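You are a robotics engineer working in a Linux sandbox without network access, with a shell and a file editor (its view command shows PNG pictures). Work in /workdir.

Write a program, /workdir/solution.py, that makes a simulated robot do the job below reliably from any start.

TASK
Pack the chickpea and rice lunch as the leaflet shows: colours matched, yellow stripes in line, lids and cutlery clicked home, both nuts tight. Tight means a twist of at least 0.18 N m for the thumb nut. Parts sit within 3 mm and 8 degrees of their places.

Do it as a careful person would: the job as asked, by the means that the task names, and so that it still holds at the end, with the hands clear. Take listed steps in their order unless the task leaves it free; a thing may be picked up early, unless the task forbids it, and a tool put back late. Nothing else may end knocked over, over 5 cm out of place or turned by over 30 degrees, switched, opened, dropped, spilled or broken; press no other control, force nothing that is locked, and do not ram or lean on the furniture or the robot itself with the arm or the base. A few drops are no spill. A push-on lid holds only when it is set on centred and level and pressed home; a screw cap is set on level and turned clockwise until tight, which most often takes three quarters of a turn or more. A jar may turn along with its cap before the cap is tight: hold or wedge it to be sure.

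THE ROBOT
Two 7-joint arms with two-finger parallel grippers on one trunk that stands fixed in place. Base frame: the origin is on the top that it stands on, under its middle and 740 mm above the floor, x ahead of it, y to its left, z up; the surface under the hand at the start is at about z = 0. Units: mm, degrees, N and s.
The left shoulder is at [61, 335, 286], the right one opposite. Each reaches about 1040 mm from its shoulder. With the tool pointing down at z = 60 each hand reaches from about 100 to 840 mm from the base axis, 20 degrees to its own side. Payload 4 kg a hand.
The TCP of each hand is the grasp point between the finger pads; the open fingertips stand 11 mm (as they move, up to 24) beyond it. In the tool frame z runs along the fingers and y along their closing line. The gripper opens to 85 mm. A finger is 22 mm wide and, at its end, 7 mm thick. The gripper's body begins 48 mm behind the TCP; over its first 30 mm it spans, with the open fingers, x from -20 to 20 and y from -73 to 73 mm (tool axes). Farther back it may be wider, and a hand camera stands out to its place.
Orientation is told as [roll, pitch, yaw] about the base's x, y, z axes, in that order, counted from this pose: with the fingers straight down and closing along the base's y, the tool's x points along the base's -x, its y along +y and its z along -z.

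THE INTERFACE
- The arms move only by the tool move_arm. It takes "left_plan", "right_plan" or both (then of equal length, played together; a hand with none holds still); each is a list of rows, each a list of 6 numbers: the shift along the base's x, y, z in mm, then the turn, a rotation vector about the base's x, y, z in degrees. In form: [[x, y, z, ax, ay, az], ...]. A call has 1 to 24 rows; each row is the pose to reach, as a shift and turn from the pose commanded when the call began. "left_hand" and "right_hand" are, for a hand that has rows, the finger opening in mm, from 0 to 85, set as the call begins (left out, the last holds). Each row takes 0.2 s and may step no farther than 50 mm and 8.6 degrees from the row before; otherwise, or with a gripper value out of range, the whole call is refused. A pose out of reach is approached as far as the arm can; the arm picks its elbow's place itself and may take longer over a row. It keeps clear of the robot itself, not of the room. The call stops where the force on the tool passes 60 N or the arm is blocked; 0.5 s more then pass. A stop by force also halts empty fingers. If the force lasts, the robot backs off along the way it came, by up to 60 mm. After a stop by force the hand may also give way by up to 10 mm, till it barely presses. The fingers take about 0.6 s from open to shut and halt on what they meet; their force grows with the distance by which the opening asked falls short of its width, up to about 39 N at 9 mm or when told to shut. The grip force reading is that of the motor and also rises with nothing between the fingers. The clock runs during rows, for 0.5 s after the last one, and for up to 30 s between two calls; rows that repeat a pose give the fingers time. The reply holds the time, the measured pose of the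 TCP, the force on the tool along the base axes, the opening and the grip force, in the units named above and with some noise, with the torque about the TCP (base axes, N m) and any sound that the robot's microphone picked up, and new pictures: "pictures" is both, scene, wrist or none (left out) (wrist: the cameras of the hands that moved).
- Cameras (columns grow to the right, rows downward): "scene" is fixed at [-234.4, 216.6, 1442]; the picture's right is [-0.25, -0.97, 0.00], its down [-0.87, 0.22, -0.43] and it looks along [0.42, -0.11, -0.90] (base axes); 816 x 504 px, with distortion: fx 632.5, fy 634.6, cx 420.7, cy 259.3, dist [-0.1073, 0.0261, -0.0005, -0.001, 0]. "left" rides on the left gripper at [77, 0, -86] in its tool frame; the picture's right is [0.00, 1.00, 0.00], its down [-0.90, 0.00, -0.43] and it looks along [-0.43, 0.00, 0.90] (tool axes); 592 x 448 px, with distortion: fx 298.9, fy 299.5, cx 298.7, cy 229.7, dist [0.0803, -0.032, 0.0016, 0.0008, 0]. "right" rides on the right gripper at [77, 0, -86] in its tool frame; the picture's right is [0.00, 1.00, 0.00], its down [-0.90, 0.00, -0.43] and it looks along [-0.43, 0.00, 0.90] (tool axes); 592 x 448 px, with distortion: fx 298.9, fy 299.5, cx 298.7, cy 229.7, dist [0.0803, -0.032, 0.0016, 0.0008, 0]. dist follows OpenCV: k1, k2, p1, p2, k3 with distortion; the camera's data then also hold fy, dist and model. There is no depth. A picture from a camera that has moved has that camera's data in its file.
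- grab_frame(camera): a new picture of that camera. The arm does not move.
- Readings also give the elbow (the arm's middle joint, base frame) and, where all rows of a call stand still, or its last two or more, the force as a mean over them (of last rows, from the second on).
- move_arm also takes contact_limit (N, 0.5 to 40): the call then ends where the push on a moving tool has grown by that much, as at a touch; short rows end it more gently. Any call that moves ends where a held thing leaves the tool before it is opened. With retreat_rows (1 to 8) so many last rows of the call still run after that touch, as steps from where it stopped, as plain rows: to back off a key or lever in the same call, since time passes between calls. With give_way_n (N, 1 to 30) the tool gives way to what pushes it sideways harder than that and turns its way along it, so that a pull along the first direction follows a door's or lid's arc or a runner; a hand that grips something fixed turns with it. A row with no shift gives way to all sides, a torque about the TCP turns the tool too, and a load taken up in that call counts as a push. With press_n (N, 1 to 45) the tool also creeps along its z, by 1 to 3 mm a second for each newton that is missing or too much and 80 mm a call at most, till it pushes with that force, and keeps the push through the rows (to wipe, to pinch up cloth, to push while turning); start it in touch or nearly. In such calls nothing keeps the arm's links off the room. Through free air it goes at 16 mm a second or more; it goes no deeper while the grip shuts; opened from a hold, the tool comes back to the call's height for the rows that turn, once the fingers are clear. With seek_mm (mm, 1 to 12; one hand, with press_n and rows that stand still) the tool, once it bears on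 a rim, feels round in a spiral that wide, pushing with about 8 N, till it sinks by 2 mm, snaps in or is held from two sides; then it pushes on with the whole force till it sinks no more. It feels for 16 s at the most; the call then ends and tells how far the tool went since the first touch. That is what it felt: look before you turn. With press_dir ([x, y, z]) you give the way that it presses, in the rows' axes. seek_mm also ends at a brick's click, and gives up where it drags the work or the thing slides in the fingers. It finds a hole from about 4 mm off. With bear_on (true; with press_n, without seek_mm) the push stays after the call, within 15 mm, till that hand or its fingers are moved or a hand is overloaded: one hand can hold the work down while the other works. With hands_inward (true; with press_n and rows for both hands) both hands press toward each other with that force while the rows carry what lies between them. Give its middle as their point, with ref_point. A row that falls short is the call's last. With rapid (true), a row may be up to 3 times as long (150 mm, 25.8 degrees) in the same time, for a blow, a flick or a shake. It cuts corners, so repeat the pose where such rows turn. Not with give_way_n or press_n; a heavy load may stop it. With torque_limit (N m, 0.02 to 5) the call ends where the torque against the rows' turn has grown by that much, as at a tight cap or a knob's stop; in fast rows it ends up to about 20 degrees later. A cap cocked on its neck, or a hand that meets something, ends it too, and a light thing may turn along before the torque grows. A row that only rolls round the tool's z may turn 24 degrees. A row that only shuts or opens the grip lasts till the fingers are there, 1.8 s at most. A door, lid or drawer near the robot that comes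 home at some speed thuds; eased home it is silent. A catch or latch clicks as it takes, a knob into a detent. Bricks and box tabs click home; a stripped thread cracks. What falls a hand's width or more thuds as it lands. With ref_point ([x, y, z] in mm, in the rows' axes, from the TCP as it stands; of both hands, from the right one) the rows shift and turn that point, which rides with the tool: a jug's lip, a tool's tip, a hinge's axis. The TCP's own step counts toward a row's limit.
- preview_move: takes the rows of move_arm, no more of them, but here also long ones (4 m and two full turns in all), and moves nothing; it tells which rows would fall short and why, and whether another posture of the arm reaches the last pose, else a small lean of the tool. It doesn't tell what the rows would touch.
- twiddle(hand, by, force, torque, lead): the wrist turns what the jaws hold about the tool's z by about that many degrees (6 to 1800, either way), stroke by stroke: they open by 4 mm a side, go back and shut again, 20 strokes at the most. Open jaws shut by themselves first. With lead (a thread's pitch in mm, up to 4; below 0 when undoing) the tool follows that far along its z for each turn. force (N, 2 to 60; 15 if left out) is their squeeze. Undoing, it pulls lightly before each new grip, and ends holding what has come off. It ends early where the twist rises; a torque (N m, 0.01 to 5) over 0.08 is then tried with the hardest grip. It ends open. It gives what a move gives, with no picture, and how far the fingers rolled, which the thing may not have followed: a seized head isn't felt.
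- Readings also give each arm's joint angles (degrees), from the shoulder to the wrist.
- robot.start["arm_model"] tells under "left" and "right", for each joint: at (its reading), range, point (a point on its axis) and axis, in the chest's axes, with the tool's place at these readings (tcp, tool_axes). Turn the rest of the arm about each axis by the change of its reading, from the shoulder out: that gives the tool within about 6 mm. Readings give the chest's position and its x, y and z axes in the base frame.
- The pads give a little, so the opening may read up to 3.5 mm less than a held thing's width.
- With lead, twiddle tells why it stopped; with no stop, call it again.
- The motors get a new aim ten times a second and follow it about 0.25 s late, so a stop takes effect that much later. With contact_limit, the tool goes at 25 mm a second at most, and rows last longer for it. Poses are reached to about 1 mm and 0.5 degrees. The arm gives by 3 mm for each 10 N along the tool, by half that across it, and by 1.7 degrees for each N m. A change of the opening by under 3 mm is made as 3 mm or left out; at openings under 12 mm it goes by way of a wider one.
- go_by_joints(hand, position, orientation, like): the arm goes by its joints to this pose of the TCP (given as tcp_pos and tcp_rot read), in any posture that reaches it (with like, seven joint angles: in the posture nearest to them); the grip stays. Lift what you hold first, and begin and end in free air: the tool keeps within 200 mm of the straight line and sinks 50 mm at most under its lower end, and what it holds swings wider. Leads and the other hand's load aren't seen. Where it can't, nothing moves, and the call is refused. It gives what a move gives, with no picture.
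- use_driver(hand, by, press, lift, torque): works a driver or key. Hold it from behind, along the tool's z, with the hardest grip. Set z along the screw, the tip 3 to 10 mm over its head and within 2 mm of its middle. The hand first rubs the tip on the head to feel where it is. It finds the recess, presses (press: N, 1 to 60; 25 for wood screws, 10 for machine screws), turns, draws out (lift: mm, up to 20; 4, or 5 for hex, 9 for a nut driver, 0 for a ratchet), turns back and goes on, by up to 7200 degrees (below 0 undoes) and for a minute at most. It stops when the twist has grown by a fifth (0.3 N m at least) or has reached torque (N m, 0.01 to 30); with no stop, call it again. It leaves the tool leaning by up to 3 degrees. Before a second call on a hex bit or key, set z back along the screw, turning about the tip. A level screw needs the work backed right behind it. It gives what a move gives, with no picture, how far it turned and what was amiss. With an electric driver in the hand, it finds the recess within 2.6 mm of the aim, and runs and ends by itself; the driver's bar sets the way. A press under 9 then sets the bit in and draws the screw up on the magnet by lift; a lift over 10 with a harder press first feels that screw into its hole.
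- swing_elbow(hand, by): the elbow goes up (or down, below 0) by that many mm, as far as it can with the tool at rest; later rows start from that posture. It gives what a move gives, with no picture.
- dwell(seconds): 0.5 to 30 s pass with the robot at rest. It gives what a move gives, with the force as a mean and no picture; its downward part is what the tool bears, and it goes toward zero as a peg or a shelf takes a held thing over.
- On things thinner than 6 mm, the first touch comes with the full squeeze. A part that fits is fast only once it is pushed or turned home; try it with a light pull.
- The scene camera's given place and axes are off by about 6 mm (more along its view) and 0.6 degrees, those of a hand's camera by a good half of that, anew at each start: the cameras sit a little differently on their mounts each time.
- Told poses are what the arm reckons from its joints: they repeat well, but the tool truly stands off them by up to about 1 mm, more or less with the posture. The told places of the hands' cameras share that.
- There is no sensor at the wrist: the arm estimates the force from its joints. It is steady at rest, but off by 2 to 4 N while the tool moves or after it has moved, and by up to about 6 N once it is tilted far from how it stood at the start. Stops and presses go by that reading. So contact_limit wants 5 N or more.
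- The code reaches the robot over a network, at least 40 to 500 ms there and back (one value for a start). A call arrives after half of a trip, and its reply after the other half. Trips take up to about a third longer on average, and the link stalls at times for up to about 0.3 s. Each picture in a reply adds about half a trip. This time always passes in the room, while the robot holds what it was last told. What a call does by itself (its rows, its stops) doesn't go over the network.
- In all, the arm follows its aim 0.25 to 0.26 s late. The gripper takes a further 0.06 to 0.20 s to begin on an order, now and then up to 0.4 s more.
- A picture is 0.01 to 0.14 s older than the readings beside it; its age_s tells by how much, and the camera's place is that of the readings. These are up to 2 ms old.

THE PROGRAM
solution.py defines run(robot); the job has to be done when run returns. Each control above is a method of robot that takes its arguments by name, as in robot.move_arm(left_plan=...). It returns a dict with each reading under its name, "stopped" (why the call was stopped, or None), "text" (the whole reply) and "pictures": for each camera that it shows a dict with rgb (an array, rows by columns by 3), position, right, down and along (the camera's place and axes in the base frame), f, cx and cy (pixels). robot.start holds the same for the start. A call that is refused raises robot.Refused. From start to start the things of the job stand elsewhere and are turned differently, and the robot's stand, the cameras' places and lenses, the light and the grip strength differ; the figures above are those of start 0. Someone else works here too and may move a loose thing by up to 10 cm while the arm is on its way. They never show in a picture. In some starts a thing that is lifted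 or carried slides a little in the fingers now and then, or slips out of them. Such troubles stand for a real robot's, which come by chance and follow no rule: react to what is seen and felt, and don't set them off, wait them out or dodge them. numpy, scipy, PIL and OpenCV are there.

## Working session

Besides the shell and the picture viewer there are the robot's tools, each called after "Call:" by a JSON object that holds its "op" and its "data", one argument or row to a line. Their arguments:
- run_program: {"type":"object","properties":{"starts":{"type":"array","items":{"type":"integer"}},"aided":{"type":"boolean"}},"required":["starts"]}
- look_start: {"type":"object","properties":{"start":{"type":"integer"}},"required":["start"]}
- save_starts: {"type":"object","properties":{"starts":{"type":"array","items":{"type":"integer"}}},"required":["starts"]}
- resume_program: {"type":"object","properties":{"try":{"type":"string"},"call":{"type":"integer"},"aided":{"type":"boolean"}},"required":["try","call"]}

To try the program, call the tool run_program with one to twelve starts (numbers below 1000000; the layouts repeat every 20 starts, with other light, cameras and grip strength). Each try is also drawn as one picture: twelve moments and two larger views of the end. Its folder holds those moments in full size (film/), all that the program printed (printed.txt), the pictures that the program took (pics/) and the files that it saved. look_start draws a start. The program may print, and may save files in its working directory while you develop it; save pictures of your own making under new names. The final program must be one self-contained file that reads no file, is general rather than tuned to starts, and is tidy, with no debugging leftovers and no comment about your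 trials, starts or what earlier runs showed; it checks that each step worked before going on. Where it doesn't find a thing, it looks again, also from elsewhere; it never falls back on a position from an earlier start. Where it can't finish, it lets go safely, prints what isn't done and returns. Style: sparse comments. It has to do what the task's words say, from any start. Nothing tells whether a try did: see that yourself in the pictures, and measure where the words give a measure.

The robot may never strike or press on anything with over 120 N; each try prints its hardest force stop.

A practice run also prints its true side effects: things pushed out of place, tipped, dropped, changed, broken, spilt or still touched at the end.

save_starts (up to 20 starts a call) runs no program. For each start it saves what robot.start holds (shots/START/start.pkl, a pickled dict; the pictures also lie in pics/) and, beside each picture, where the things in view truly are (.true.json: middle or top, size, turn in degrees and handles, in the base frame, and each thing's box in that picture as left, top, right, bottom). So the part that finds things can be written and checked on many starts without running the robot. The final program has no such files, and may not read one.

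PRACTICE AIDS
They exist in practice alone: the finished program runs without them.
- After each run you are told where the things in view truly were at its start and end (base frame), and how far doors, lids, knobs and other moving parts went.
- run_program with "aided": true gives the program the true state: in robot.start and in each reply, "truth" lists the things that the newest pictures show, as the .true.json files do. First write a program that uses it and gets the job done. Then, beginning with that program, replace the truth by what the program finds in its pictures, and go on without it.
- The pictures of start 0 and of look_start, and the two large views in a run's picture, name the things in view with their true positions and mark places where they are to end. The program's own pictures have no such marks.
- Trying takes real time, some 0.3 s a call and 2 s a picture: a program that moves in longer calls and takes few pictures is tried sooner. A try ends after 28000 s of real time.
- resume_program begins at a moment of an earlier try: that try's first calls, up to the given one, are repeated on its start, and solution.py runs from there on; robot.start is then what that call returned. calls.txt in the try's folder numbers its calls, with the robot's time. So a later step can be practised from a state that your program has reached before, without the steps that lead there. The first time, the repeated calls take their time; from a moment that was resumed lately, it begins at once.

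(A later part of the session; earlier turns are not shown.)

```bash
cd /workdir; cat src/vis.py src/arm.py; cat src/x_log.py src/x_fault.py
```

```text
# ---------------------------------------------------------------- pictures

CAMERA = shift(76.8, 0, -86.3) @ np.array([[0, -0.9026, -0.4305, 0], [1, 0, 0, 0], [0, -0.4305, 0.9026, 0], [0, 0, 0, 1]])
HUES = {'red': (-38, 22, 0.30), 'orange': (28, 69, 0.33), 'yellow': (71, 112, 0.36), 'green': (122, 172, 0.33),
        'teal': (176, 218, 0.30), 'blue': (222, 268, 0.40)}


def ramp(value, start, end):
    return np.clip((value - start) / (end - start), 0, 1)


def tones(rgb):
    """Red over green, green over blue and brightness, as logarithms."""
    log = np.log(np.asarray(rgb, np.float32) + 6)
    return np.stack([log[..., 0] - log[..., 1], log[..., 1] - log[..., 2], log.mean(-1)], -1)


def likeness(tone, colour):
    """How much tones, taken relative to the mat's, look like the colour."""
    a, b, light = tone[..., 0], tone[..., 1], tone[..., 2]
    if colour in HUES:
        start, end, strength = HUES[colour]
        off = np.abs(wrap(np.degrees(np.arctan2(b, a)) - (start + end) / 2))
        return ramp(off - (end - start) / 2, 5, -5) * ramp(np.hypot(a, b), strength - 0.1, strength + 0.1)
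    if colour == 'steel':
        return ramp(a, -0.25, -0.12) * ramp(light, -0.7, -0.4)
    if colour == 'cream':
        return ramp(light, 0.25, 0.45) * ramp(a, 0.15, 0.05)
    if colour == 'mat':
        return ramp(np.hypot(a, b), 0.11, 0.06) * ramp(np.abs(light + 0.2), 0.6, 0.45)
    if colour == 'wood':
        return ramp(a, 0.06, 0.12) * ramp(np.hypot(a - 0.15, b - 0.05), 0.25, 0.18)
    if colour == 'paper':
        return ramp(np.hypot(a + 0.05, b + 0.1), 0.25, 0.18) * ramp(light, 0.15, 0.3)
    grey = ramp(np.hypot(a + 0.1, b + 0.16), 0.34, 0.2)
    if colour == 'white':
        return grey * ramp(light - 2.5 * np.clip(b, -0.15, 0.1), 0.15, 0.55)
    return grey * ramp(light + 1.5 * np.clip(b, -0.2, 0), -0.4, -0.7)


class View:
    """A picture of a hand's camera. The mount is the hand's own array, so calibration reaches earlier views."""

    def __init__(self, picture, tcp, gap, mount, mat):
        self.rgb = np.asarray(picture['rgb'], np.float32)
        self.focal = np.array([picture['f'], picture.get('fy', picture['f'])])
        self.centre = np.array([picture['cx'], picture['cy']])
        self.dist = np.asarray(picture.get('dist', np.zeros(5)), float)
        axes = np.stack([picture['right'], picture['down'], picture['along']], 1)
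        self.tool = shift(*tcp)
        self.tool[:3, :3] = Rotation.from_matrix(axes @ CAMERA[:3, :3].T).as_matrix()
        self.gap, self.mount = int(round(gap)), mount
        self.mat = self.mat_tone(mat)
        self.masks, self.load = {}, []

    def mat_tone(self, usual):
        tone = tones(cv2.resize(self.rgb[:int(0.58 * len(self.rgb))], None, fx=0.2, fy=0.2,
                                interpolation=cv2.INTER_AREA)).reshape(-1, 3)
        found = np.array(usual, float)
        for width in (0.05, 0.04, 0.04):
            near = np.hypot(*(tone[:, :2] - found[:2]).T) < width
            if near.mean() < 0.08:
                return np.array(usual, float)
            found = np.r_[np.median(tone[near, :2], 0), np.percentile(tone[near, 2], 60)]
        return found

    @property
    def pose(self):
        return self.tool @ CAMERA @ twist(self.mount[:3], self.mount[3:])

    def pixels(self, q):
        """Pixels of points given in the camera's frame."""
        depth = np.maximum(q[..., 2], 1.0)
        x, y = np.clip(q[..., 0] / depth, -1.5, 1.5), np.clip(q[..., 1] / depth, -1.5, 1.5)
        k1, k2, p1, p2, k3 = self.dist
        r = x * x + y * y
        gain = 1 + r * (k1 + r * (k2 + r * k3))
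        return np.stack([x * gain + 2 * p1 * x * y + p2 * (r + 2 * x * x),
                         y * gain + 2 * p2 * x * y + p1 * (r + 2 * y * y)], -1) * self.focal + self.centre

    def project(self, points):
        return self.pixels(apply(inv(self.pose), points))

    def within(self, uv, border=3):
        size = np.array(self.rgb.shape[1::-1])
        return ((uv > border) & (uv < size - 1 - border)).all(-1)

    def sample(self, uv, image=None):
        uv = np.asarray(uv, np.float32)
        flat = uv.reshape(-1, uv.shape[-2], 2)
        image = self.rgb if image is None else image
        out = cv2.remap(image, flat[..., 0], flat[..., 1], cv2.INTER_LINEAR, borderMode=cv2.BORDER_REPLICATE)
        return out.reshape(uv.shape[:-1] + image.shape[2:])

    def mask(self, colour):
        """An image of how much each pixel looks like the colour, or is clear of the hand."""
        if colour not in self.masks:
            if colour == 'clear':
                image = np.ones(self.rgb.shape[:2], np.float32)
                for solid in fingers(self.gap):
                    hull = cv2.convexHull(np.round(self.project(apply(self.tool, solid.skin()))).astype(np.int32))
                    cv2.fillConvexPoly(image, hull, 0)
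                image = cv2.erode(image, np.ones((17, 17)))
            elif colour == 'grain':
                tone = tones(self.rgb) - self.mat
                down, across = np.gradient(cv2.GaussianBlur(tone[..., 2], (0, 0), 1))
                a, b, c = (cv2.GaussianBlur(k, (0, 0), 2.5) for k in (down * down, down * across, across * across))
                speckle = np.sqrt(np.maximum((a + c) / 2 - np.hypot((a - c) / 2, b), 0))
                off = np.linalg.norm((cv2.blur(tone, (5, 5)) - (0.04, 0.07, -0.05)) * (1, 1, 0.4), axis=-1)
                image = ramp(speckle - np.median(speckle), 0.006, 0.016) * ramp(off, 0.2, 0.12)
            else:
                image = likeness(tones(cv2.GaussianBlur(self.rgb, (0, 0), 0.7)) - self.mat, colour)
            self.masks[colour] = np.uint8(255 * image + 0.5)
        return self.masks[colour] / np.float32(255)

    def clear(self, uv):
        return self.within(uv) * self.sample(uv, self.mask('clear'))

    def hidden(self, points, obstacles, grow=1.0):
        """Which points the hand, its load or the obstacles, pairs of a solid and its pose, hide."""
        eye = self.pose[:3, 3]
        rays = points - eye
        length = np.linalg.norm(rays, axis=1)
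        out = np.zeros(len(points), bool)
        for solid, pose, margin in ([(s, self.tool, grow) for s in fingers(self.gap)]
                                    + [(s, p, 0.3) for s, p in [*obstacles, *self.load] if not s.hole]):
            to = apply(pose, solid.middle) - eye
            along = np.clip(rays @ to / length, 0, length)
            near = ~out & (to @ to - 2 * along * (rays @ to) / length + along ** 2 < (solid.radius + margin + 1) ** 2)
            if near.any():
                out[near] = solid.hides(pose, points[near], eye, margin)
        return out


def balance(views):
    """Sets one camera's views to the mat's tone, the commonest in the middle of the table, and returns it."""
    middle = np.array([(x, y, MAT) for x in range(280, 560, 15) for y in range(-100, 500, 15)], float)
    spots = [(view, view.project(middle)[None]) for view in views]
    tone = np.vstack([tones(view.sample(uv, cv2.blur(view.rgb, (5, 5))))[view.clear(uv) > 0.5] for view, uv in spots])
    near = np.linalg.norm(tone[:, None, :2] - tone[:, :2], axis=-1) < 0.03
    usual = np.median(tone[near[near.sum(1).argmax()]], 0)
    for view in views:
        view.mat = view.mat_tone(usual)
    return np.median([view.mat for view in views], 0)


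class Sighting:
    """The edges of a part that one view should show, and the edges that its picture does show near them."""

    def __init__(self, view, part, pose, obstacles=(), grow=1.0):
        self.view = view
        eye = apply(inv(pose), view.pose[:3, 3])
        found = []
        for solid in part.solids:
            if solid.colour:
                points, tangents, outward, kinds = solid.edges(eye)
                world = apply(pose, points)
                keep = view.within(view.project(world))
                if keep.any():
                    others = [(s, pose) for s in part.solids if s is not solid and not (solid.hole and s.at is solid.at)]
                    keep[keep] = ~view.hidden(world[keep], others + list(obstacles), grow)
                found.append([f[keep] for f in (points, tangents, outward, kinds, np.full(len(keep), solid.colour, 'U6'))])
        self.points, self.tangents, self.outward, self.kinds, self.colours = (np.concatenate(f) for f in zip(*found))
        self.expected = len(self.points)
        self.foods = [c for c in part.looks if c not in (part.colour, 'grain')]

    def search(self, placed, reach):
        """Lists the likely edges across each model edge; placed takes the part into the camera's frame."""
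        view = self.view
        self.start = view.pixels(apply(placed, self.points))
        along = view.pixels(apply(placed, self.points + 0.1 * self.tangents)) - self.start
        along /= np.linalg.norm(along, axis=1, keepdims=True) + 1e-12
        out = view.pixels(apply(placed, self.points + 0.1 * self.outward)) - self.start
        self.normals = np.c_[along[:, 1], -along[:, 0]]
        self.normals *= np.where((self.normals * out).sum(1) < 0, -1, 1)[:, None]
        steps = np.arange(-reach - 2, reach + 2.1, 0.5)
        line = self.start[:, None] + steps[None, :, None] * self.normals[:, None]
        colour = sum(view.sample(line + k * along[:, None]) for k in (-1.2, 0, 1.2)) / 3
        tone = tones(colour) - view.mat
        food = np.max([np.zeros(tone.shape[:2])] + [likeness(tone, name) for name in self.foods], 0)
        like = food.copy()
        for name in set(self.colours):
            rows = self.colours == name
            like[rows] = np.maximum(like[rows], likeness(tone[rows], name))
        linear = (colour / 255) ** GAMMA
        slope = (linear[:, 5:-3] - linear[:, 3:-5]) + 0.5 * (linear[:, 6:-2] - linear[:, 2:-6])
        scale = np.maximum(linear[:, 6:-2], linear[:, 2:-6]).mean(-1) + 0.02
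        rate = np.linalg.norm(slope, axis=-1)
        inside = np.maximum(like[:, :-8], like[:, 2:-6])
        outside = like[:, 8:]
        darker = ramp(-slope.sum(-1) / (rate + 1e-9), 0, 1)
        kinds = self.kinds[:, None]
        lip = np.maximum(inside * np.maximum(darker, 1 - outside), food[:, 8:] * (1 - food[:, :-8]))
        match = np.where(kinds == LIP, lip, inside * np.where(kinds == CREASE, darker, 1 - 0.6 * outside))
        contrast = rate / scale
        merit = contrast ** 2 / (contrast ** 2 + 0.2 ** 2) * (0.08 + 0.92 * match)
        peak = (rate[:, 1:-1] >= rate[:, :-2]) & (rate[:, 1:-1] > rate[:, 2:])
        merit = merit[:, 1:-1] * peak * (0.4 + 0.6 * rate[:, 1:-1] / (rate.max(1, keepdims=True) + 1e-9))
        best = np.argsort(-merit, 1)[:, :4]
        a, b, c = (np.take_along_axis(rate, best + k, 1) for k in range(3))
        self.offsets = steps[5:-5][best] + 0.5 * np.clip(0.5 * (a - c) / np.minimum(a - 2 * b + c, -1e-9), -0.5, 0.5)
        self.merits = np.take_along_axis(merit, best, 1)

    def travel(self, placed):
        return ((self.view.pixels(apply(placed, self.points)) - self.start) * self.normals).sum(1)

    def pull(self, travel, blur):
        """For each edge point, how far the picture's edge lies from it and how much that counts."""
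        miss = self.offsets - travel[:, None]
        weight = self.merits * np.exp(-0.5 * (miss / blur) ** 2)
        total = weight.sum(1)
        return (weight * miss).sum(1) / (total + 1e-9), total / (total + 0.25) * np.where(self.kinds == FOOT, 0.5, 1)

    def support(self, placed):
        miss = self.offsets - self.travel(placed)[:, None]
        return (np.minimum(self.merits / 0.5, 1) * np.exp(-0.5 * miss ** 2)).max(1)


GAMMA = 1.5


def align(look, place, spread, stages):
    """Fits parameters, whose prior is 0 +- spread, so that model edges meet the pictures' edges.

    look(x) gives the sightings, place(x) for each of them the part's pose in the camera's frame.
    Returns the parameters, the mean support of the edge points and their number."""
    x, spread = np.zeros(len(spread)), np.asarray(spread, float)
    for blur in stages:
        sightings = look(x)
        used = [k for k, s in enumerate(sightings) if s.expected]
        if not used:
            return x, 0.0, 0
        placed = place(x)
        for k in used:
            sightings[k].search(placed[k], np.ceil(2.2 * blur + 1))

        def travels(at):
            poses = place(at)
            return [sightings[k].travel(poses[k]) for k in used]

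        origin, base = x.copy(), travels(x)
        slopes = np.stack([np.concatenate(travels(x + 0.01 * e)) - np.concatenate(base) for e in np.eye(len(x))], 1) / 0.01
        cuts = np.cumsum([len(b) for b in base])[:-1]
        for _ in range(8):
            now = np.split(np.concatenate(base) + slopes @ (x - origin), cuts)
            miss, weight = (np.concatenate(v) for v in zip(*(sightings[k].pull(t, blur) for k, t in zip(used, now))))
            weight = weight / max(blur, 1.2) ** 2
            stiffness = slopes.T * weight @ slopes + np.diag(spread ** -2)
            x = x + np.linalg.solve(stiffness, slopes.T @ (weight * miss) - x / spread ** 2)
    placed = place(x)
    support = np.concatenate([sightings[k].support(placed[k]) for k in used])
    return x, support.mean(), len(support)
# ---------------------------------------------------------------- the arms

DOWN = np.diag([-1.0, 1, -1, 1])
WRIST, NEAR, FAR, APART, TRUNK = 310.0, 260.0, 712.0, 178.0, 0.0


class Trouble(Exception):
    """A step did not go as planned."""


class Blocked(Trouble):
    """An arm met something on its way."""


def tool(x, y, z, yaw, pitch=0.0):
    return shift(x, y, z) @ turn(z=yaw) @ turn(y=pitch) @ DOWN


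def raised(pose, by):
    return shift(z=by) @ pose


def between(A, B, share):
    step = twist(degrees=share * rotvec(B @ inv(A))) @ A
    step[:3, 3] = A[:3, 3] + share * (B[:3, 3] - A[:3, 3])
    return step


def paced(poses, step=42.0, swing=7.5):
    """Rows along a path that start and end softly."""
    cost = np.cumsum([0] + [max(distance(A, B) / step, angle(A, B) / swing, 1e-6) for A, B in zip(poses, poses[1:])])
    count = int(np.ceil(1.4 * cost[-1]))
    time = np.arange(1, count + 1) / count
    places = np.interp(cost[-1] * (time - 0.4 * np.sin(2 * np.pi * time) / (2 * np.pi)), cost, np.arange(len(poses)))
    starts = np.minimum(places.astype(int), len(poses) - 2)
    return [between(poses[k], poses[k + 1], p - k) for k, p in zip(starts, places)]


class Hand:
    """One arm: the pose last commanded, its camera's mount and what it holds."""

    def __init__(self, robot, side):
        self.robot, self.side = robot, side
        self.sign = 1 if side == 'left' else -1
        self.shoulder = np.array([61, 335 * self.sign, 286.0])
        parks = [tool(x, y * self.sign, 380, 180 + 60 * self.sign) for x, y in ((90, 790), (420, 640))]
        eye = robot.start['pictures']['scene']['position']
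        self.park = parks[int(np.linalg.norm(raised(parks[0], 150)[:3, 3] - eye) < 330)]
        self.mount, self.mat = np.zeros(6), np.zeros(3)
        self.load = self.hold = self.seen = None
< truncated lines 303-362 >
...or each pose to be clear.

        The hand changes its reach, roll and lean at bearings within front of straight ahead."""
        a, b = self.polar(self.aim), self.polar(goal)
        stops = [a, *(np.r_[p[0], np.clip(p[1], -front, front), p[2:]] for p in (a, b)), b]
        counts = np.ceil(np.max(np.abs(np.diff(stops, axis=0)) / (20, 2.5, np.inf, 8, 4, 4, 4), 1) + (0, 1e-6, 0))
        line = np.vstack([a] + [np.linspace(p, q, int(n) + 1)[1:] for p, q, n in zip(stops, stops[1:], counts)])
        count = len(line) - 1
        for polar in line:
            polar[2] = min(a[2], b[2])
            while polar[2] < 370 and not clear(self.from_polar(polar)):
                polar[2] += 12
        z = np.maximum(line[:, 2], np.r_[a[2], np.zeros(count - 1), b[2]])
        steps = np.abs(np.arange(count + 1)[:, None] - np.arange(count + 1))
        z = (z - 25 * np.maximum(steps - 1, 0)).max(1)
        line[:, 2] = np.minimum(np.maximum.accumulate(z), np.maximum.accumulate(z[::-1])[::-1])
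        if count == 1 and all(clear(pose) for pose in (self.aim, goal)):
            return [self.aim, goal]
        return [self.aim, *(self.from_polar(polar) for polar in line), goal]

    def reaches(self, path):
        picks = np.unique(np.linspace(1, len(path) - 1, 24).round().astype(int))
        return 'short' not in self.robot.preview_move(**{f'{self.side}_plan': self.rows([path[k] for k in picks])})['text']

    def way(self, goal, clear):
        """A route that the arm can follow."""
        for front in (180, 55):
            path = self.route(goal, clear, front)
            if self.reaches(path):
                return path
        raise Trouble(f'the {self.side} arm cannot get there')

    def raise_elbow(self):
        """Swings the elbow back up if it has strayed to a side."""
        line = apply(self.pose, (0, 0, -WRIST)) - self.shoulder
        line /= np.linalg.norm(line)
        out = self.read('elbow') - self.shoulder
        out -= (out @ line) * line
        sag = np.linalg.norm(out) * np.hypot(*line[:2]) - out[2]
        if sag > 0.12 * np.linalg.norm(out):
            self.take(self.robot.swing_elbow(hand=self.side, by=float(max(sag, 10))))

    def rows(self, poses):
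        rows, last = [], np.zeros(3)
        for pose in poses:
            spin = rotvec(pose @ inv(self.aim))
            last = min((spin, spin * (1 - 360 / (np.linalg.norm(spin) + 1e-9)) if spin.any() else spin),
                       key=lambda s: np.linalg.norm(s - last))
            rows.append([float(v) for v in np.r_[pose[:3, 3] - self.aim[:3, 3], last]])
        return rows

    def play(self, poses, opening=None, look=False, **options):
        """Runs through the poses; tells why the arm stopped early, if it did."""
        if opening is not None:
            options[f'{self.side}_hand'] = float(np.clip(opening, 0, 85))
        self.heard = False
        for k in range(0, len(poses), 24):
            if look and k + 24 >= len(poses):
                options['pictures'] = 'wrist'
            line = [self.aim] + poses[k:k + 24]
            self.take(self.robot.move_arm(**{f'{self.side}_plan': self.rows(line[1:])}, **options))
            self.aim = line[-1]
            self.heard |= 'snap' in self.reply['text'] or 'click' in self.reply['text']
            gone = 'left the tool' in (self.reply['stopped'] or '')
            if self.load and (gone or self.read('finger_gap') < GRIPS[self.load.kind][0] / 2):
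                part, self.load, self.aim = self.load, None, self.pose
                part.lose(self.pose @ self.hold)
                raise Trouble(f'the {part.name} slipped out of the fingers')
            if self.reply['stopped']:
                line = [between(A, B, share) for A, B in zip(line, line[1:]) for share in np.linspace(0, 1, 21)]
                self.aim = min(line, key=lambda p: distance(p, self.pose))
                return self.reply['stopped']
        return None

    def follow(self, path, opening=None, look=False, step=42.0):
        """Moves through free air."""
        poses = paced(path, step)
        stopped = self.play(poses + poses[-1:] * (2 * look), opening, look)
        if stopped or distance(self.pose, self.aim) > 7 or angle(self.pose, self.aim) > 3:
            note('blocked', stopped, self.aim, self.pose, distance(self.pose, self.aim), angle(self.pose, self.aim), self.read('joint angles'), self.read('force'))
            self.aim = self.pose
            raise Blocked(f'the {self.side} arm did not get through')
        if look:
            self.aim = between(self.aim, self.pose, 0.5 if distance(self.aim, self.pose) < 1.5 else 0.9)
            return self.view()

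    def go(self, goal, opening=None, look=False, step=42.0):
        return self.follow([self.aim, goal], opening, look, step)

    def feel(self, goal, limit, step=2.0):
        """Goes straight towards the goal until the push grows by the limit; tells whether it did."""
        count = int(np.ceil(distance(self.aim, goal) / step + 0.01))
        return bool(self.play([between(self.aim, goal, (k + 1) / count) for k in range(count)], contact_limit=limit))

    def roll(self, degrees, step=22.0, **options):
        """Rolls the hand about its own axis, clockwise as seen from above."""
        count = int(abs(degrees) / step) + 1
        stopped = self.play([self.aim @ turn(z=degrees * (k + 1) / count) for k in range(count)], **options)
        if stopped:
            self.aim = self.pose
        return stopped

    def slid(self, change, sunk):
        """The hold after the load has shifted and turned between the pads."""
        pads = shift(z=fingertip(GRIPS[self.load.kind][0]) - 8)
        return shift(z=sunk) @ pads @ twist(change[:3], change[3:]) @ inv(pads) @ self.hold

    def fit_load(self, view, spread, stages, sunk=0):
        """The hold that suits the view best, and its support."""
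        camera = inv(view.pose) @ view.tool
        change, support, _ = align(lambda x: [Sighting(view, self.load, view.tool @ self.slid(x, sunk))],
                                   lambda x: [camera @ self.slid(x, sunk)], spread, stages)
        return self.slid(change, sunk), support

    def view(self):
        self.seen = View(self.reply['pictures'][self.side], self.pose[:3, 3], self.read('finger_gap'), self.mount, self.mat)
        self.mat[2] = self.seen.mat[2]
        return self.seen

    def unwind(self):
        """Takes up the posture with the elbow high and every joint far from its limits."""
        if self.aim[2, 3] < 360:
            polar = self.polar(self.aim)
            polar[2] = 370
            self.play(paced([self.aim, self.from_polar(polar)]))
        pose = tool(330, 335 * self.sign + 70, 350, 90 * self.sign)
        self.take(self.robot.go_by_joints(hand=self.side, position=[float(v) for v in pose[:3, 3]],
                                          orientation=[0, 0, 90 * self.sign],
                                          like=[-14, 0, 0, 100, 0, 80, 90 + 14 * self.sign]))
        self.aim = pose
import pickle, re, traceback
_LOG = open('log.txt', 'w'); _VIEWS = []
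def _f(w):
    if isinstance(w, np.ndarray) and w.shape == (4, 4):
        r = rotvec(w @ DOWN if w[2, 2] < 0 else w)
        return '[%.1f %.1f %.1f y%.1f t%.1f]' % (*w[:3, 3], yaw_of(w), min(tilt_of(w), 180 - tilt_of(w)))
    if isinstance(w, np.ndarray): return '(' + ' '.join('%.2f' % v for v in w.ravel()) + ')'
    if isinstance(w, (float, np.floating)): return '%.2f' % w
    return str(w)
def note(*words):
    print(' '.join(_f(w) for w in words), file=_LOG, flush=True)
class Spy:
    def __init__(s, robot): s.r = robot; s.start = robot.start; s.Refused = robot.Refused; s.n = 0; s.calls = open('replies.txt', 'w')
    def __getattr__(s, name):
        f = getattr(s.r, name)
        def call(**k):
            s.n += 1; r = f(**k)
            o = {a: b for a, b in k.items() if not a.endswith('_plan')}
            print(s.n, name, o, '=>', r.get('text'), file=s.calls, flush=True)
            m = re.findall(r'(?im)^.*(?:sound|heard|click|thud|crack).*$', r.get('text', ''))
            if (r.get('stopped') and 'as much as was asked' not in r['stopped']) or m: note('  call', s.n, name, str(r.get('stopped'))[:110], [x[-120:] for x in m])
            s.last = r
            return r
        return call
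_view = Hand.view
def _logged_view(self):
    v = _view(self)
    ok, jpg = cv2.imencode('.png', self.reply['pictures'][self.side]['rgb'])
    pic = dict(self.reply['pictures'][self.side], rgb=jpg)
    _VIEWS.append(dict(side=self.side, pic=pic, tcp=self.pose[:3, 3].copy(), gap=self.read('finger_gap'), mount=self.mount.copy(), mat=v.mat, call=self.robot.n,
                       load=self.load and self.load.name, hold=self.hold, parts=[(p.name, p.pose, p in _JOB[0].packed) for p in _JOB[0].parts] if _JOB else None))
    note('  view', len(_VIEWS) - 1, 'call', self.robot.n, self.side, self.pose, self.pose[:3, 3] - self.aim[:3, 3], [round(j) for j in self.read('joint angles')])
    return v
Hand.view = _logged_view
_JOB = []
def _finish():
    pickle.dump(_VIEWS, open('views.pkl', 'wb'))
_run = run
_Packer = Packer
class Packer(_Packer):
    def __init__(s, robot):
        super().__init__(robot); _JOB.append(s)
def print(*a, **k):
    import builtins
    if 'file' in k: builtins.print(*a, **k)
    elif 'trying again' not in a[0]:
        if 'Giving up' in a[0]: note(traceback.format_exc())
        builtins.print(str(a[0])[:150])
def run(robot):
    import time; t0 = time.process_time()
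    try: _run(Spy(robot))
    except Exception:
        note(traceback.format_exc()); print('CRASH', traceback.format_exc()[-300:])
    note('cpu', time.process_time() - t0)
    _finish()
_P2 = Packer
class Packer(_P2):
    done = set()
    def nudge(s, tag):
        pick = int(abs(s.robot.start['left_tcp_pos'][0]) * 10) % 2
        if tag in (('tub', 'cap', 'tight'), ('shallow', 'nut', 'fork'))[pick] and tag not in s.done:
            s.done.add(tag); note('FAULT box', tag)
            s.move_box(shift(-45, 30 - 60 * pick) @ s.deep.pose @ turn(z=12))
    def deliver(s, hand):
        if not s.set_aside: s.nudge(hand.load.kind)
        return super().deliver(hand)
    def tighten(s, nut):
        s.nudge('tight')
        return super().tighten(nut)
```

```bash
cd /workdir; sed -n 36,112p src/arm.py; cat src/x_scramble.py; cat build.py; cat lib.py; cat t37.py; cat sv.py
```

```text
    return [between(poses[k], poses[k + 1], p - k) for k, p in zip(starts, places)]


class Hand:
    """One arm: the pose last commanded, its camera's mount and what it holds."""

    def __init__(self, robot, side):
        self.robot, self.side = robot, side
        self.sign = 1 if side == 'left' else -1
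        self.shoulder = np.array([61, 335 * self.sign, 286.0])
        parks = [tool(x, y * self.sign, 380, 180 + 60 * self.sign) for x, y in ((90, 790), (420, 640))]
        eye = robot.start['pictures']['scene']['position']
        self.park = parks[int(np.linalg.norm(raised(parks[0], 150)[:3, 3] - eye) < 330)]
        self.mount, self.mat = np.zeros(6), np.zeros(3)
        self.load = self.hold = self.seen = None
        self.heard = False
        self.take(robot.start, moved=True)

    def take(self, reply, moved=False):
        self.reply = reply
        self.pose = shift(*self.read('tcp_pos'))
        self.pose[:3, :3] = Rotation.from_euler('xyz', self.read('tcp_rot'), degrees=True).as_matrix() @ DOWN[:3, :3]
        if moved:
            self.aim = self.pose

    def read(self, name):
        return self.reply[f'{self.side}_{name}']

    def polar(self, pose):
        """The wrist's distance and bearing from the shoulder, the TCP's height, the hand's roll and its lean."""
        out = apply(pose, (0, 0, -WRIST)) - self.shoulder
        bearing, yaw = np.degrees(np.arctan2(out[1], out[0])), yaw_of(pose)
        return np.r_[np.hypot(*out[:2]), bearing, pose[2, 3], (yaw - bearing) % 360, rotvec(turn(z=-yaw) @ pose @ DOWN)]

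    def from_polar(self, polar):
        """The pose with these figures, drawn into reach."""
        radius, bearing, z, roll = polar[:4]
        pose = turn(z=bearing + roll) @ twist(degrees=polar[4:]) @ DOWN
        back = -WRIST * pose[:3, 2]
        rise = z + back[2] - self.shoulder[2]
        radius = np.clip(radius, np.sqrt(max(NEAR ** 2 - rise ** 2, 170 ** 2)), np.sqrt(FAR ** 2 - rise ** 2))
        out = np.array([np.cos(np.radians(bearing)), np.sin(np.radians(bearing))])
        pose[:3, 3] = *(self.shoulder[:2] + radius * out - back[:2]), z
        while radius > 400 and self.berth(pose) < APART:
            radius, pose[:2, 3] = radius - 4, pose[:2, 3] - 4 * out
        return pose

    def berth(self, pose):
        """The wrist's distance from the other upper arm when that is parked."""
        upper = np.array([0.16, -0.34 * self.sign, 0.93])
        out = apply(pose, (0, 0, -WRIST)) - self.shoulder * (1, -1, 1)
        return np.linalg.norm(out - max(out @ upper, 0) * upper)

    def wound(self):
        """The hand's roll, counted on past a full turn."""
        rough = 180 - self.sign * self.read('joint angles')[6]
        return rough + wrap(self.polar(self.aim)[3] - rough)

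    def strain(self, pose):
        """How awkward a pose is for the arm; infinite out of its reach."""
        wrist = apply(pose, (0, 0, -WRIST))
        span, berth = np.linalg.norm(wrist - self.shoulder), self.berth(pose)
        roll = abs(self.polar(pose)[3] - 180)
        if not NEAR <= span <= FAR or roll > 160 or berth < APART or wrist[0] < TRUNK:
            return np.inf
        return (2 * ramp(span, 370, NEAR) ** 2 + ramp(span, 660, FAR) + 2 * ramp(roll, 120, 160) ** 2
                + 2 * ramp(berth, APART + 40, APART) + 12 * ramp(wrist[0], TRUNK + 125, TRUNK) ** 2)

    def ease(self, pose):
        """The strain of reaching straight down to the place of this pose."""
        x, y, z = pose[:3, 3]
        return self.strain(tool(x, y, z + 20, self.polar(tool(x, y, z, 0))[1] + 180))

    def route(self, goal, clear, front=180.0):
        """Round the shoulder to the goal, no higher than it takes for each pose to be clear.

        The hand changes its reach, roll and lean at bearings within front of straight ahead."""
from scipy.spatial import cKDTree
_P3 = Packer
class Mover(_P3):
    force = place = None
    def choose(s, part, hands):
        return super().choose(part, hands) if s.force is None else s.force
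    def clearing(s, hand):
        return super().clearing(hand) if s.place is None else s.place
    def free(s, part, T):
        w = apply(T, part.skin)[:, :2]
        if min(np.hypot(*(w - (60, k * 332)).T).min() for k in (1, -1)) < 62: return False
        return all(cKDTree(apply(p.pose, p.skin)[:, :2]).query(w)[0].min() > 13 and np.hypot(*(p.pose[:2, 3] - T[:2, 3])) > 30 for p in s.standing(part))
    def both(s, part, T):
        offers = []; width = GRIPS[part.kind][0]
        level = copy.copy(part); level.pose = T
        for skew, hand, (cost, grip) in product([np.eye(4), *skews(level)], s.hands, grips(part)):
            cost += tilt_of(skew) + hand.strain(part.pose @ skew @ grip) + 0.3 * hand.strain(T @ skew @ grip)
            if cost < np.inf: offers.append((cost, hand, grip, skew))
        for cost, hand, grip, skew in sorted(offers, key=lambda o: o[0])[:150]:
            grip = raised(grip, min(2, max(0, 1.5 - s.headroom(part.pose @ skew @ grip, width))))
            if s.cost(hand, part, T @ skew @ grip, width + 12) + s.cost(hand, part, part.pose @ skew @ grip, width + 12) < np.inf:
                return Choice(cost, part, hand, grip, skew, None)
    def move(s, part, sample, hard):
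        n = 0
        for k in range(3000):
            T = sample()
            if not s.free(part, T): continue
            n += 1
            if n > 25: break
            if not hard(part, T): continue
            c = s.both(part, T)
            if c is None: continue
            note('SCRAMBLE', part.name, T, c.hand.side, c.grip, tilt_of(c.skew))
            for _ in range(3):
                try:
                    if part.pose is None: s.locate(part)
                    s.force = c
                    if not s.busy.load: s.fetch([part])
                    s.force, s.place = None, T @ c.skew
                    s.put_down(s.busy); s.place = None; part.pose = T; note('SCRAMBLE done'); return
                except (Trouble, s.robot.Refused) as trouble:
                    s.force = s.place = None; note('TROUBLE scramble', trouble)
            if s.busy.load: s.put_down(s.busy)
            return
        note('SCRAMBLE none', part.name, n)
class Packer(_P3):
    def pack(s):
        M = Mover(s.robot); M.take_stock()
        r = np.random.default_rng(int(abs(s.robot.start['left_tcp_pos'][1]) * 10)); P = {p.name: p for p in M.parts}
        dx, dy = M.deep.pose[:2, 3]
        def hard(part, T):
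            keep, part.pose = part.pose, T
            M.setting = lambda *a: (0, None); c = M.choose(part, M.hands); del M.setting
            part.pose = keep
            return c.hand is not None and (apply(T @ c.skew @ c.grip, (0, 0, -WRIST))[0] < 70 or tilt_of(c.skew) > 1)
        M.move(P['fork'], lambda: shift(dx - 58 - r.uniform(42, 58), dy + r.uniform(-45, 45), MAT) @ turn(z=r.choice([90, -90]) + r.normal(0, 3)), lambda *a: True)
        for name in ('red tub', 'white lid'):
            M.move(P[name], lambda: shift(r.uniform(112, 135), r.choice([r.uniform(215, 290), r.uniform(400, 470)]), 0) @ turn(z=r.uniform(0, 360)), hard)
        M.finish()
        note('SCRAMBLED')
        for h, m in zip(s.hands, M.hands): h.take(m.reply, moved=True)
        _JOB[:] = [s]
        super().pack()
import sys,os,re
ORDER=['head','geo','parts','vis','find','arm','plan','look','job']
def source(extra=()):
    return '\n\n'.join(open(f'/workdir/src/{n}.py').read() for n in list(ORDER)+list(extra) if os.path.exists(f'/workdir/src/{n}.py'))
if __name__=='__main__':
    s=source(sys.argv[1:])
    if not sys.argv[1:]: s=re.sub(r'(?m)^ *note\(.*\n','',s)
    compile(s,'solution.py','exec')
    open('/workdir/solution.py','w').write(s)
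import build,os
def note(*a): pass
for _n in build.ORDER:
    _f=f'/workdir/src/{_n}.py'
    if os.path.exists(_f): exec(compile(open(_f).read(),_f,'exec'))
from tl import load,sheet
import pickle,time
np.set_printoptions(precision=2,suppress=True,linewidth=170)
def oldviews(L):
    M={'left':np.zeros(6),'right':np.zeros(6)}; out=[]
    for t,c,r in L:
        if t=='truth': continue
        p=r['pictures'][c]; A=np.stack([p['right'],p['down'],p['along']],1)@CAMERA[:3,:3].T
        v=View(p,p['position']-A@CAMERA[:3,3],85,M[c],(.18,.32,4.8)); v.tag=t; v.side=c; out.append(v)
    return out,M
def draw(view,items,S=3,box=None,pad=25,hand=False):
    im=cv2.resize(view.rgb.astype(np.uint8),None,fx=S,fy=S,interpolation=cv2.INTER_CUBIC); U=[]
    for part,pose,obs in items:
        s=Sighting(view,part,pose,obs)
        if not s.expected: continue
        pl=inv(view.pose)@pose; s.search(pl,3); sup=s.support(pl); U.append(s.start)
        for u,k in zip(s.start,sup): cv2.circle(im,tuple(np.round(((u+.5)*S-.5)*8).astype(int)),10,(255*(1-k),255*k,255*(1-k)),-1,cv2.LINE_AA,3)
    if hand:
        for s in fingers(view.gap):
            u=view.project(apply(view.tool,s.skin(3))); cv2.polylines(im,[cv2.convexHull(np.round((u+.5)*S).astype(np.int32))],True,(0,255,255),1)
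    if box is None and U and not hand:
        U=np.vstack(U); lo=np.maximum(U.min(0)-pad,0); hi=U.max(0)+pad; box=[*lo,*hi]
    if box is not None:
        b=(np.array(box)*S).astype(int); im=im[b[1]:b[3],b[0]:b[2]]
    return im
def fitsize(im,w,h):
    s=min(w/im.shape[1],h/im.shape[0]); return cv2.resize(im,None,fx=s,fy=s,interpolation=cv2.INTER_AREA if s<1 else cv2.INTER_CUBIC)
import json,glob
def surveyviews(st):
    if os.path.exists(f'/workdir/runs/006_start{st}'):
        M={'left':np.zeros(6),'right':np.zeros(6)}; V=[]
        for s,p,tcp,gap in pickle.load(open(f'/workdir/runs/006_start{st}/survey.pkl','rb')):
            v=View(p,tcp,gap,M[s],(.18,.32,4.8)); v.side=s; V.append(v)
        return V,M
    V,M=oldviews(load(f'004_start{st}')); return [v for v in V if v.tag=='survey'],M
TN={'deep lunch tier':'deep','shallow lunch tier':'shallow','lunch box cover':'cover','rice tub':'white tub','chickpea tub':'red tub','rice tub lid':'white lid','chickpea tub lid':'red lid','cilantro pot':'green pot','lemon pot':'yellow pot','yogurt pot':'blue pot','chili pot':'orange pot','lunch spoon':'spoon','lunch fork':'fork','thumb nut':'nut',**{f'{c} pot cap':f'{c} cap' for c in RINGS}}
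def truth(st):
    T={}
    for f in glob.glob(f'/workdir/shots/{st%20}/pics/*.true.json'):
        for t in json.load(open(f))['things']: T[TN.get(t['name'],t['name'])]=t
    return T
def runviews(run):
    out=[]
    for d in pickle.load(open(f'/workdir/runs/{run}/views.pkl','rb')):
        v=View(dict(d['pic'],rgb=cv2.imdecode(d['pic']['rgb'],1)),d['tcp'],d['gap'],d['mount'],d['mat']); v.d=d; v.side=d['side']; out.append(v)
    return out
def state_of(v):
    K=kit(); packed=[]
    for p,(n,pose,pk) in zip(K,v.d['parts']):
        p.pose=pose
        if pk: packed.append(p)
    load=next((p for p in K if p.name==v.d['load'] and p.pose is None),None)
    return K,packed,load
def overlay(v,S=2,box=None):
    K,packed,load=state_of(v); items=[]; obs=[]
    if load: items.append((load,v.tool@v.d['hold'],[])); obs=[(s,v.tool@v.d['hold']) for s in load.solids]
    if packed[0].pose is not None: items.append((Assembly(packed),packed[0].pose,obs))
    items+=[(p,p.pose,obs) for p in K if p not in packed and p.pose is not None and distance(p.pose,v.tool)<200]
    return draw(v,items,S,box or [0,0,592,448])
def measures(run):
    """(name, view ids, old line) for every measure event"""
    import re
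    out=[]; ids=[]
    for l in open(f'/workdir/runs/{run}/log.txt'):
        if l.startswith('  view'): ids.append(int(l.split()[1]))
        elif l.startswith('measure'): out.append((l[8:l.index(' [')],ids[-2:],l.strip()))
    return out
class R: 
    start=pickle.load(open('/workdir/shots/0/start.pkl','rb'))
def restore(run,k,keep=()):
    """Packer with the ground of the run's first survey and the state at view k."""
    D=pickle.load(open(f'/workdir/runs/{run}/views.pkl','rb'))
    def mk(d):
        v=View(dict(d['pic'],rgb=cv2.imdecode(d['pic']['rgb'],1)),d['tcp'],d['gap'],d['mount'],d['mat']); v.d=d; v.side=d['side']; return v
    J=Packer(R); J.ground=Ground(Chart(first(run))); J.fixtures+=J.ground.leaflet; d=D[k]; J.packed=[]
    for p,(n,pose,pk) in zip(J.parts,d['parts']):
        p.pose=pose
        if pk: J.packed.append(p)
    h=J.hands[d['side']=='right']; h.seen=mk(d); h.aim=h.pose=h.seen.tool; J.busy=h
    if d['load']: h.load=next(p for p in J.parts if p.name==d['load'] and p.pose is None); h.hold=d['hold']
    V=[mk(D[i]) for i in keep]
    for v in V: v.mount=next(u.mount for u in V if u.side==v.side)
    return J,h,V
def first(run,n=9):
    M={'left':np.zeros(6),'right':np.zeros(6)}; out=[]
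    for d in pickle.load(open(f'/workdir/runs/{run}/views.pkl','rb'))[:n]:
        v=View(dict(d['pic'],rgb=cv2.imdecode(d['pic']['rgb'],1)),d['tcp'],d['gap'],M[d['side']],d['mat']); v.d=d; v.side=d['side']; out.append(v)
    for s in M:
        m=balance([v for v in out[:9] if v.side==s])
        for v in out[9:]:
            if v.side==s: v.mat=v.mat_tone(m)
    return out
from lib import *
import sys
class R: start=pickle.load(open('shots/0/start.pkl','rb'))
raw=pickle.load(open('runs/033_start5/views.pkl','rb')); V=runviews('033_start5')
J=Packer(R); J.ground=Ground(Chart(V[:9]))
for p,(n,pose,pk) in zip(J.parts,raw[174]['parts']): p.pose=pose
J.packed+=[p for kinds in STEPS for p,(n,pose,pk) in zip(J.parts,raw[174]['parts']) if pk and p.kind in kinds]
part=[p for p in J.parts if p.name=='orange cap'][0]; part.pose=None
J.pick_out(part,V[174:176]); print(part.pose)
from lib import *
import sys
V=runviews(sys.argv[1]); ids=[int(a) for a in sys.argv[2].split(',')]; mode=sys.argv[3] if len(sys.argv)>3 else 'o'
S=float(sys.argv[4]) if len(sys.argv)>4 else 1.5; box=[int(a) for a in sys.argv[5].split(',')] if len(sys.argv)>5 else [0,0,592,448]
ims=[overlay(V[i],S,box) if mode=='o' else cv2.resize(V[i].rgb.astype(np.uint8)[box[1]:box[3],box[0]:box[2]],None,fx=S,fy=S,interpolation=cv2.INTER_CUBIC) for i in ids]
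sheet(ims,'a',min(len(ims),max(1,int(1850/ims[0].shape[1]))),labels=ids)
```

```bash
cd /workdir; grep -n "slipped" -r runs/0{28,30,31,33,34}_start*/log.txt | awk -F: '{print $1, $2, $3}' | sed 's/runs\///; s/\/log.txt//' | head -60; ls runs | tail -30; df -h . | tail -1
```

```text
028_start86 302 TROUBLE the blue cap slipped out of the fingers
028_start94 302 TROUBLE the green cap slipped out of the fingers
028_start94 316 TROUBLE the green cap slipped out of the fingers
030_start104 114 TROUBLE the white lid slipped out of the fingers
030_start104 194 TROUBLE the blue pot slipped out of the fingers
030_start107 161 TROUBLE the green pot slipped out of the fingers
030_start107 337 TROUBLE the blue cap slipped out of the fingers
030_start108 136 TROUBLE the shallow slipped out of the fingers
030_start108 150 TROUBLE the shallow slipped out of the fingers
030_start108 207 TROUBLE the blue pot slipped out of the fingers
031_start109 39 TROUBLE the white tub slipped out of the fingers
031_start109 374 TROUBLE the cover slipped out of the fingers
031_start110 241 TROUBLE the green pot slipped out of the fingers
033_start0 421 TROUBLE the nut slipped out of the fingers
033_start0 445 TROUBLE the nut slipped out of the fingers
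033_start5 108 TROUBLE the white tub slipped out of the fingers
033_start5 409 TROUBLE the orange cap slipped out of the fingers
033_start5 467 TROUBLE the orange cap slipped out of the fingers
033_start7 362 TROUBLE the blue cap slipped out of the fingers
034_start119 116 TROUBLE the white lid slipped out of the fingers
034_start119 230 TROUBLE the orange pot slipped out of the fingers
034_start125 170 TROUBLE the yellow pot slipped out of the fingers
034_start125 389 TROUBLE the nut slipped out of the fingers
034_start126 60 TROUBLE the red tub slipped out of the fingers
031_start109
031_start110
031_start111
031_start112
031_start114
031_start115
031_start116
031_start117
031_start123
032_start0
032_start12
032_start5
032_start7
033_start0
033_start1
033_start14
033_start2
033_start5
033_start7
033_start8
033_start9
034_start119
034_start120
034_start121
034_start122
034_start124
034_start125
034_start126
034_start127
034_start128
/dev/vda        252G   16G   67G  19% /
```

```bash
cd /workdir; export OMP_NUM_THREADS=1 OPENBLAS_NUM_THREADS=1; ls runs/034_start119; sed -n 222,262p runs/034_start119/log.txt | cut -c1-170; python3 sv.py 034_start119 96,97,98,99,100,101 r 1.0; ls runs/026_start81
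```

```text
calls.txt
film
film.png
log.txt
pics
printed.txt
replies.txt
solution.py
views.pkl
  view 93 call 325 left [333.4 -285.9 99.4 y-3.3 t0.7] (0.01 0.15 0.05) [63, 62, -11, 42, 11, 77, 113]
measure orange pot [343.2 -286.4 6.0 y-2.6 t0.3] 0.90 [343.3 -286.4 6.0 y-1.7 t0.0] 0.90 True
  view 94 call 331 left [343.3 -286.5 41.2 y-1.8 t0.3] (0.01 -0.05 0.26) [62, 67, -11, 44, 11, 71, 112]
before [0.3 0.4 -0.0 y-0.1 t0.0] 0.58 False 0.26
grip orange pot 38.00 31.50 [-1.4, -0.1, 2.4]
  view 95 call 332 left [343.4 -286.6 41.6 y-1.8 t0.3] (0.11 -0.15 0.66) [62, 66, -11, 44, 11, 71, 112]
held (-0.39 0.03 0.67)
  call 335 move_arm stopped in row 11 (left hand): the held thing left the tool; the commanded pose is now the measured one ['heard: thud']
TROUBLE the orange pot slipped out of the fingers
  view 96 call 337 left [481.8 -91.8 269.9 y64.4 t0.3] (0.16 0.01 -0.05) [45, 42, 1, 52, 0, 86, 71]
  view 97 call 340 left [481.5 -91.2 270.1 y-155.4 t0.1] (0.01 0.31 0.05) [57, 44, 31, 52, -21, 89, -58]
located orange pot [287.4 -111.5 8.2 y-2.8 t12.3]
===== orange pot 0.31 left [0.0 0.0 34.9 y90.0 t0.0] 0.00 True
  view 98 call 343 left [282.2 -64.8 149.6 y88.1 t12.1] (-0.16 -0.21 -0.09) [71, 25, 6, 108, 10, 39, 19]
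  view 99 call 345 left [280.5 -120.4 102.2 y89.0 t11.8] (0.19 0.04 -0.25) [73, 35, 6, 101, 10, 38, 15]
measure orange pot [285.9 -107.1 2.7 y0.3 t10.2] 0.35 [287.4 -112.6 6.0 y1.0 t0.0] 0.28 True
TROUBLE the orange pot is not where it was
  view 100 call 347 left [287.3 -112.9 269.8 y47.0 t0.1] (-0.04 -0.13 -0.10) [56, 28, -10, 77, 5, 75, 66]
  view 101 call 350 left [287.0 -112.6 269.8 y-173.2 t0.1] (-0.19 0.02 -0.10) [76, 28, 22, 78, -11, 76, -61]
  view 102 call 353 left [359.8 520.2 330.3 y60.0 t0.0] (-0.10 0.10 0.15) [-53, 8, -24, 95, 3, 78, 149]
  view 103 call 355 left [570.3 389.8 330.2 y60.0 t0.1] (0.15 -0.10 0.10) [-21, 31, -27, 64, 13, 88, 117]
  view 104 call 357 left [330.3 289.3 329.7 y60.0 t0.0] (0.15 -0.35 -0.15) [-25, -4, -30, 106, -2, 78, 116]
  view 105 call 359 left [330.0 60.5 330.3 y60.0 t0.1] (0.00 0.25 0.15) [7, 15, -49, 90, 12, 80, 63]
  view 106 call 361 left [569.8 140.5 329.6 y60.0 t0.1] (-0.10 0.25 -0.20) [3, 38, -40, 56, 23, 93, 85]
  view 107 call 367 right [330.1 -320.1 329.9 y-60.1 t0.3] (0.05 -0.05 -0.05) [-20, -5, -20, 106, -1, 78, 120]
  view 108 call 369 right [570.2 -240.0 329.9 y-59.7 t0.1] (0.10 0.00 -0.05) [-3, 31, -24, 63, 12, 88, 102]
  view 109 call 371 right [549.9 -10.1 330.2 y-59.7 t0.1] (-0.05 -0.05 0.10) [25, 42, -23, 43, 15, 97, 80]
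  view 110 call 373 right [329.7 -100.3 330.1 y-60.1 t0.1] (-0.15 -0.15 0.05) [15, 8, -28, 95, 4, 78, 75]
located orange pot None
TROUBLE the orange pot is nowhere to be seen
  view 111 call 379 left [330.4 579.9 330.7 y90.2 t0.3] (0.20 -0.05 0.35) [-68, 10, -30, 93, 5, 78, 127]
  view 112 call 381 left [539.9 449.8 329.7 y89.9 t0.2] (-0.05 -0.10 -0.15) [-32, 29, -32, 69, 15, 86, 93]
  view 113 call 383 left [300.4 349.9 330.0 y89.9 t0.1] (0.20 -0.05 0.00) [-46, -10, -32, 110, -6, 79, 105]
  view 114 call 385 left [299.9 119.9 330.0 y89.9 t0.1] (-0.05 -0.05 0.00) [-20, 7, -67, 99, 6, 78, 42]
  view 115 call 387 left [540.0 199.9 329.8 y89.9 t0.1] (0.00 -0.05 -0.10) [-13, 35, -54, 67, 28, 90, 54]
  view 116 call 394 right [300.7 -259.7 329.5 y-90.0 t0.2] (0.35 0.15 -0.25) [-2, -8, -15, 109, -2, 78, 78]
  view 117 call 396 right [539.5 -180.1 330.3 y-90.1 t0.2] (-0.25 -0.05 0.15) [8, 28, -17, 67, 8, 86, 67]
  view 118 call 398 right [519.9 49.8 330.3 y-90.1 t0.2] (-0.05 -0.10 0.15) [34, 44, -16, 38, 12, 99, 46]
  view 119 call 400 right [299.8 -40.2 329.7 y-90.1 t0.1] (-0.10 -0.10 -0.15) [32, 11, -22, 91, 4, 79, 35]
located orange pot None
TROUBLE the orange pot is nowhere to be seen
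calls.txt
film
film.png
log.txt
pics
printed.txt
replies.txt
solution.py
views.pkl
```

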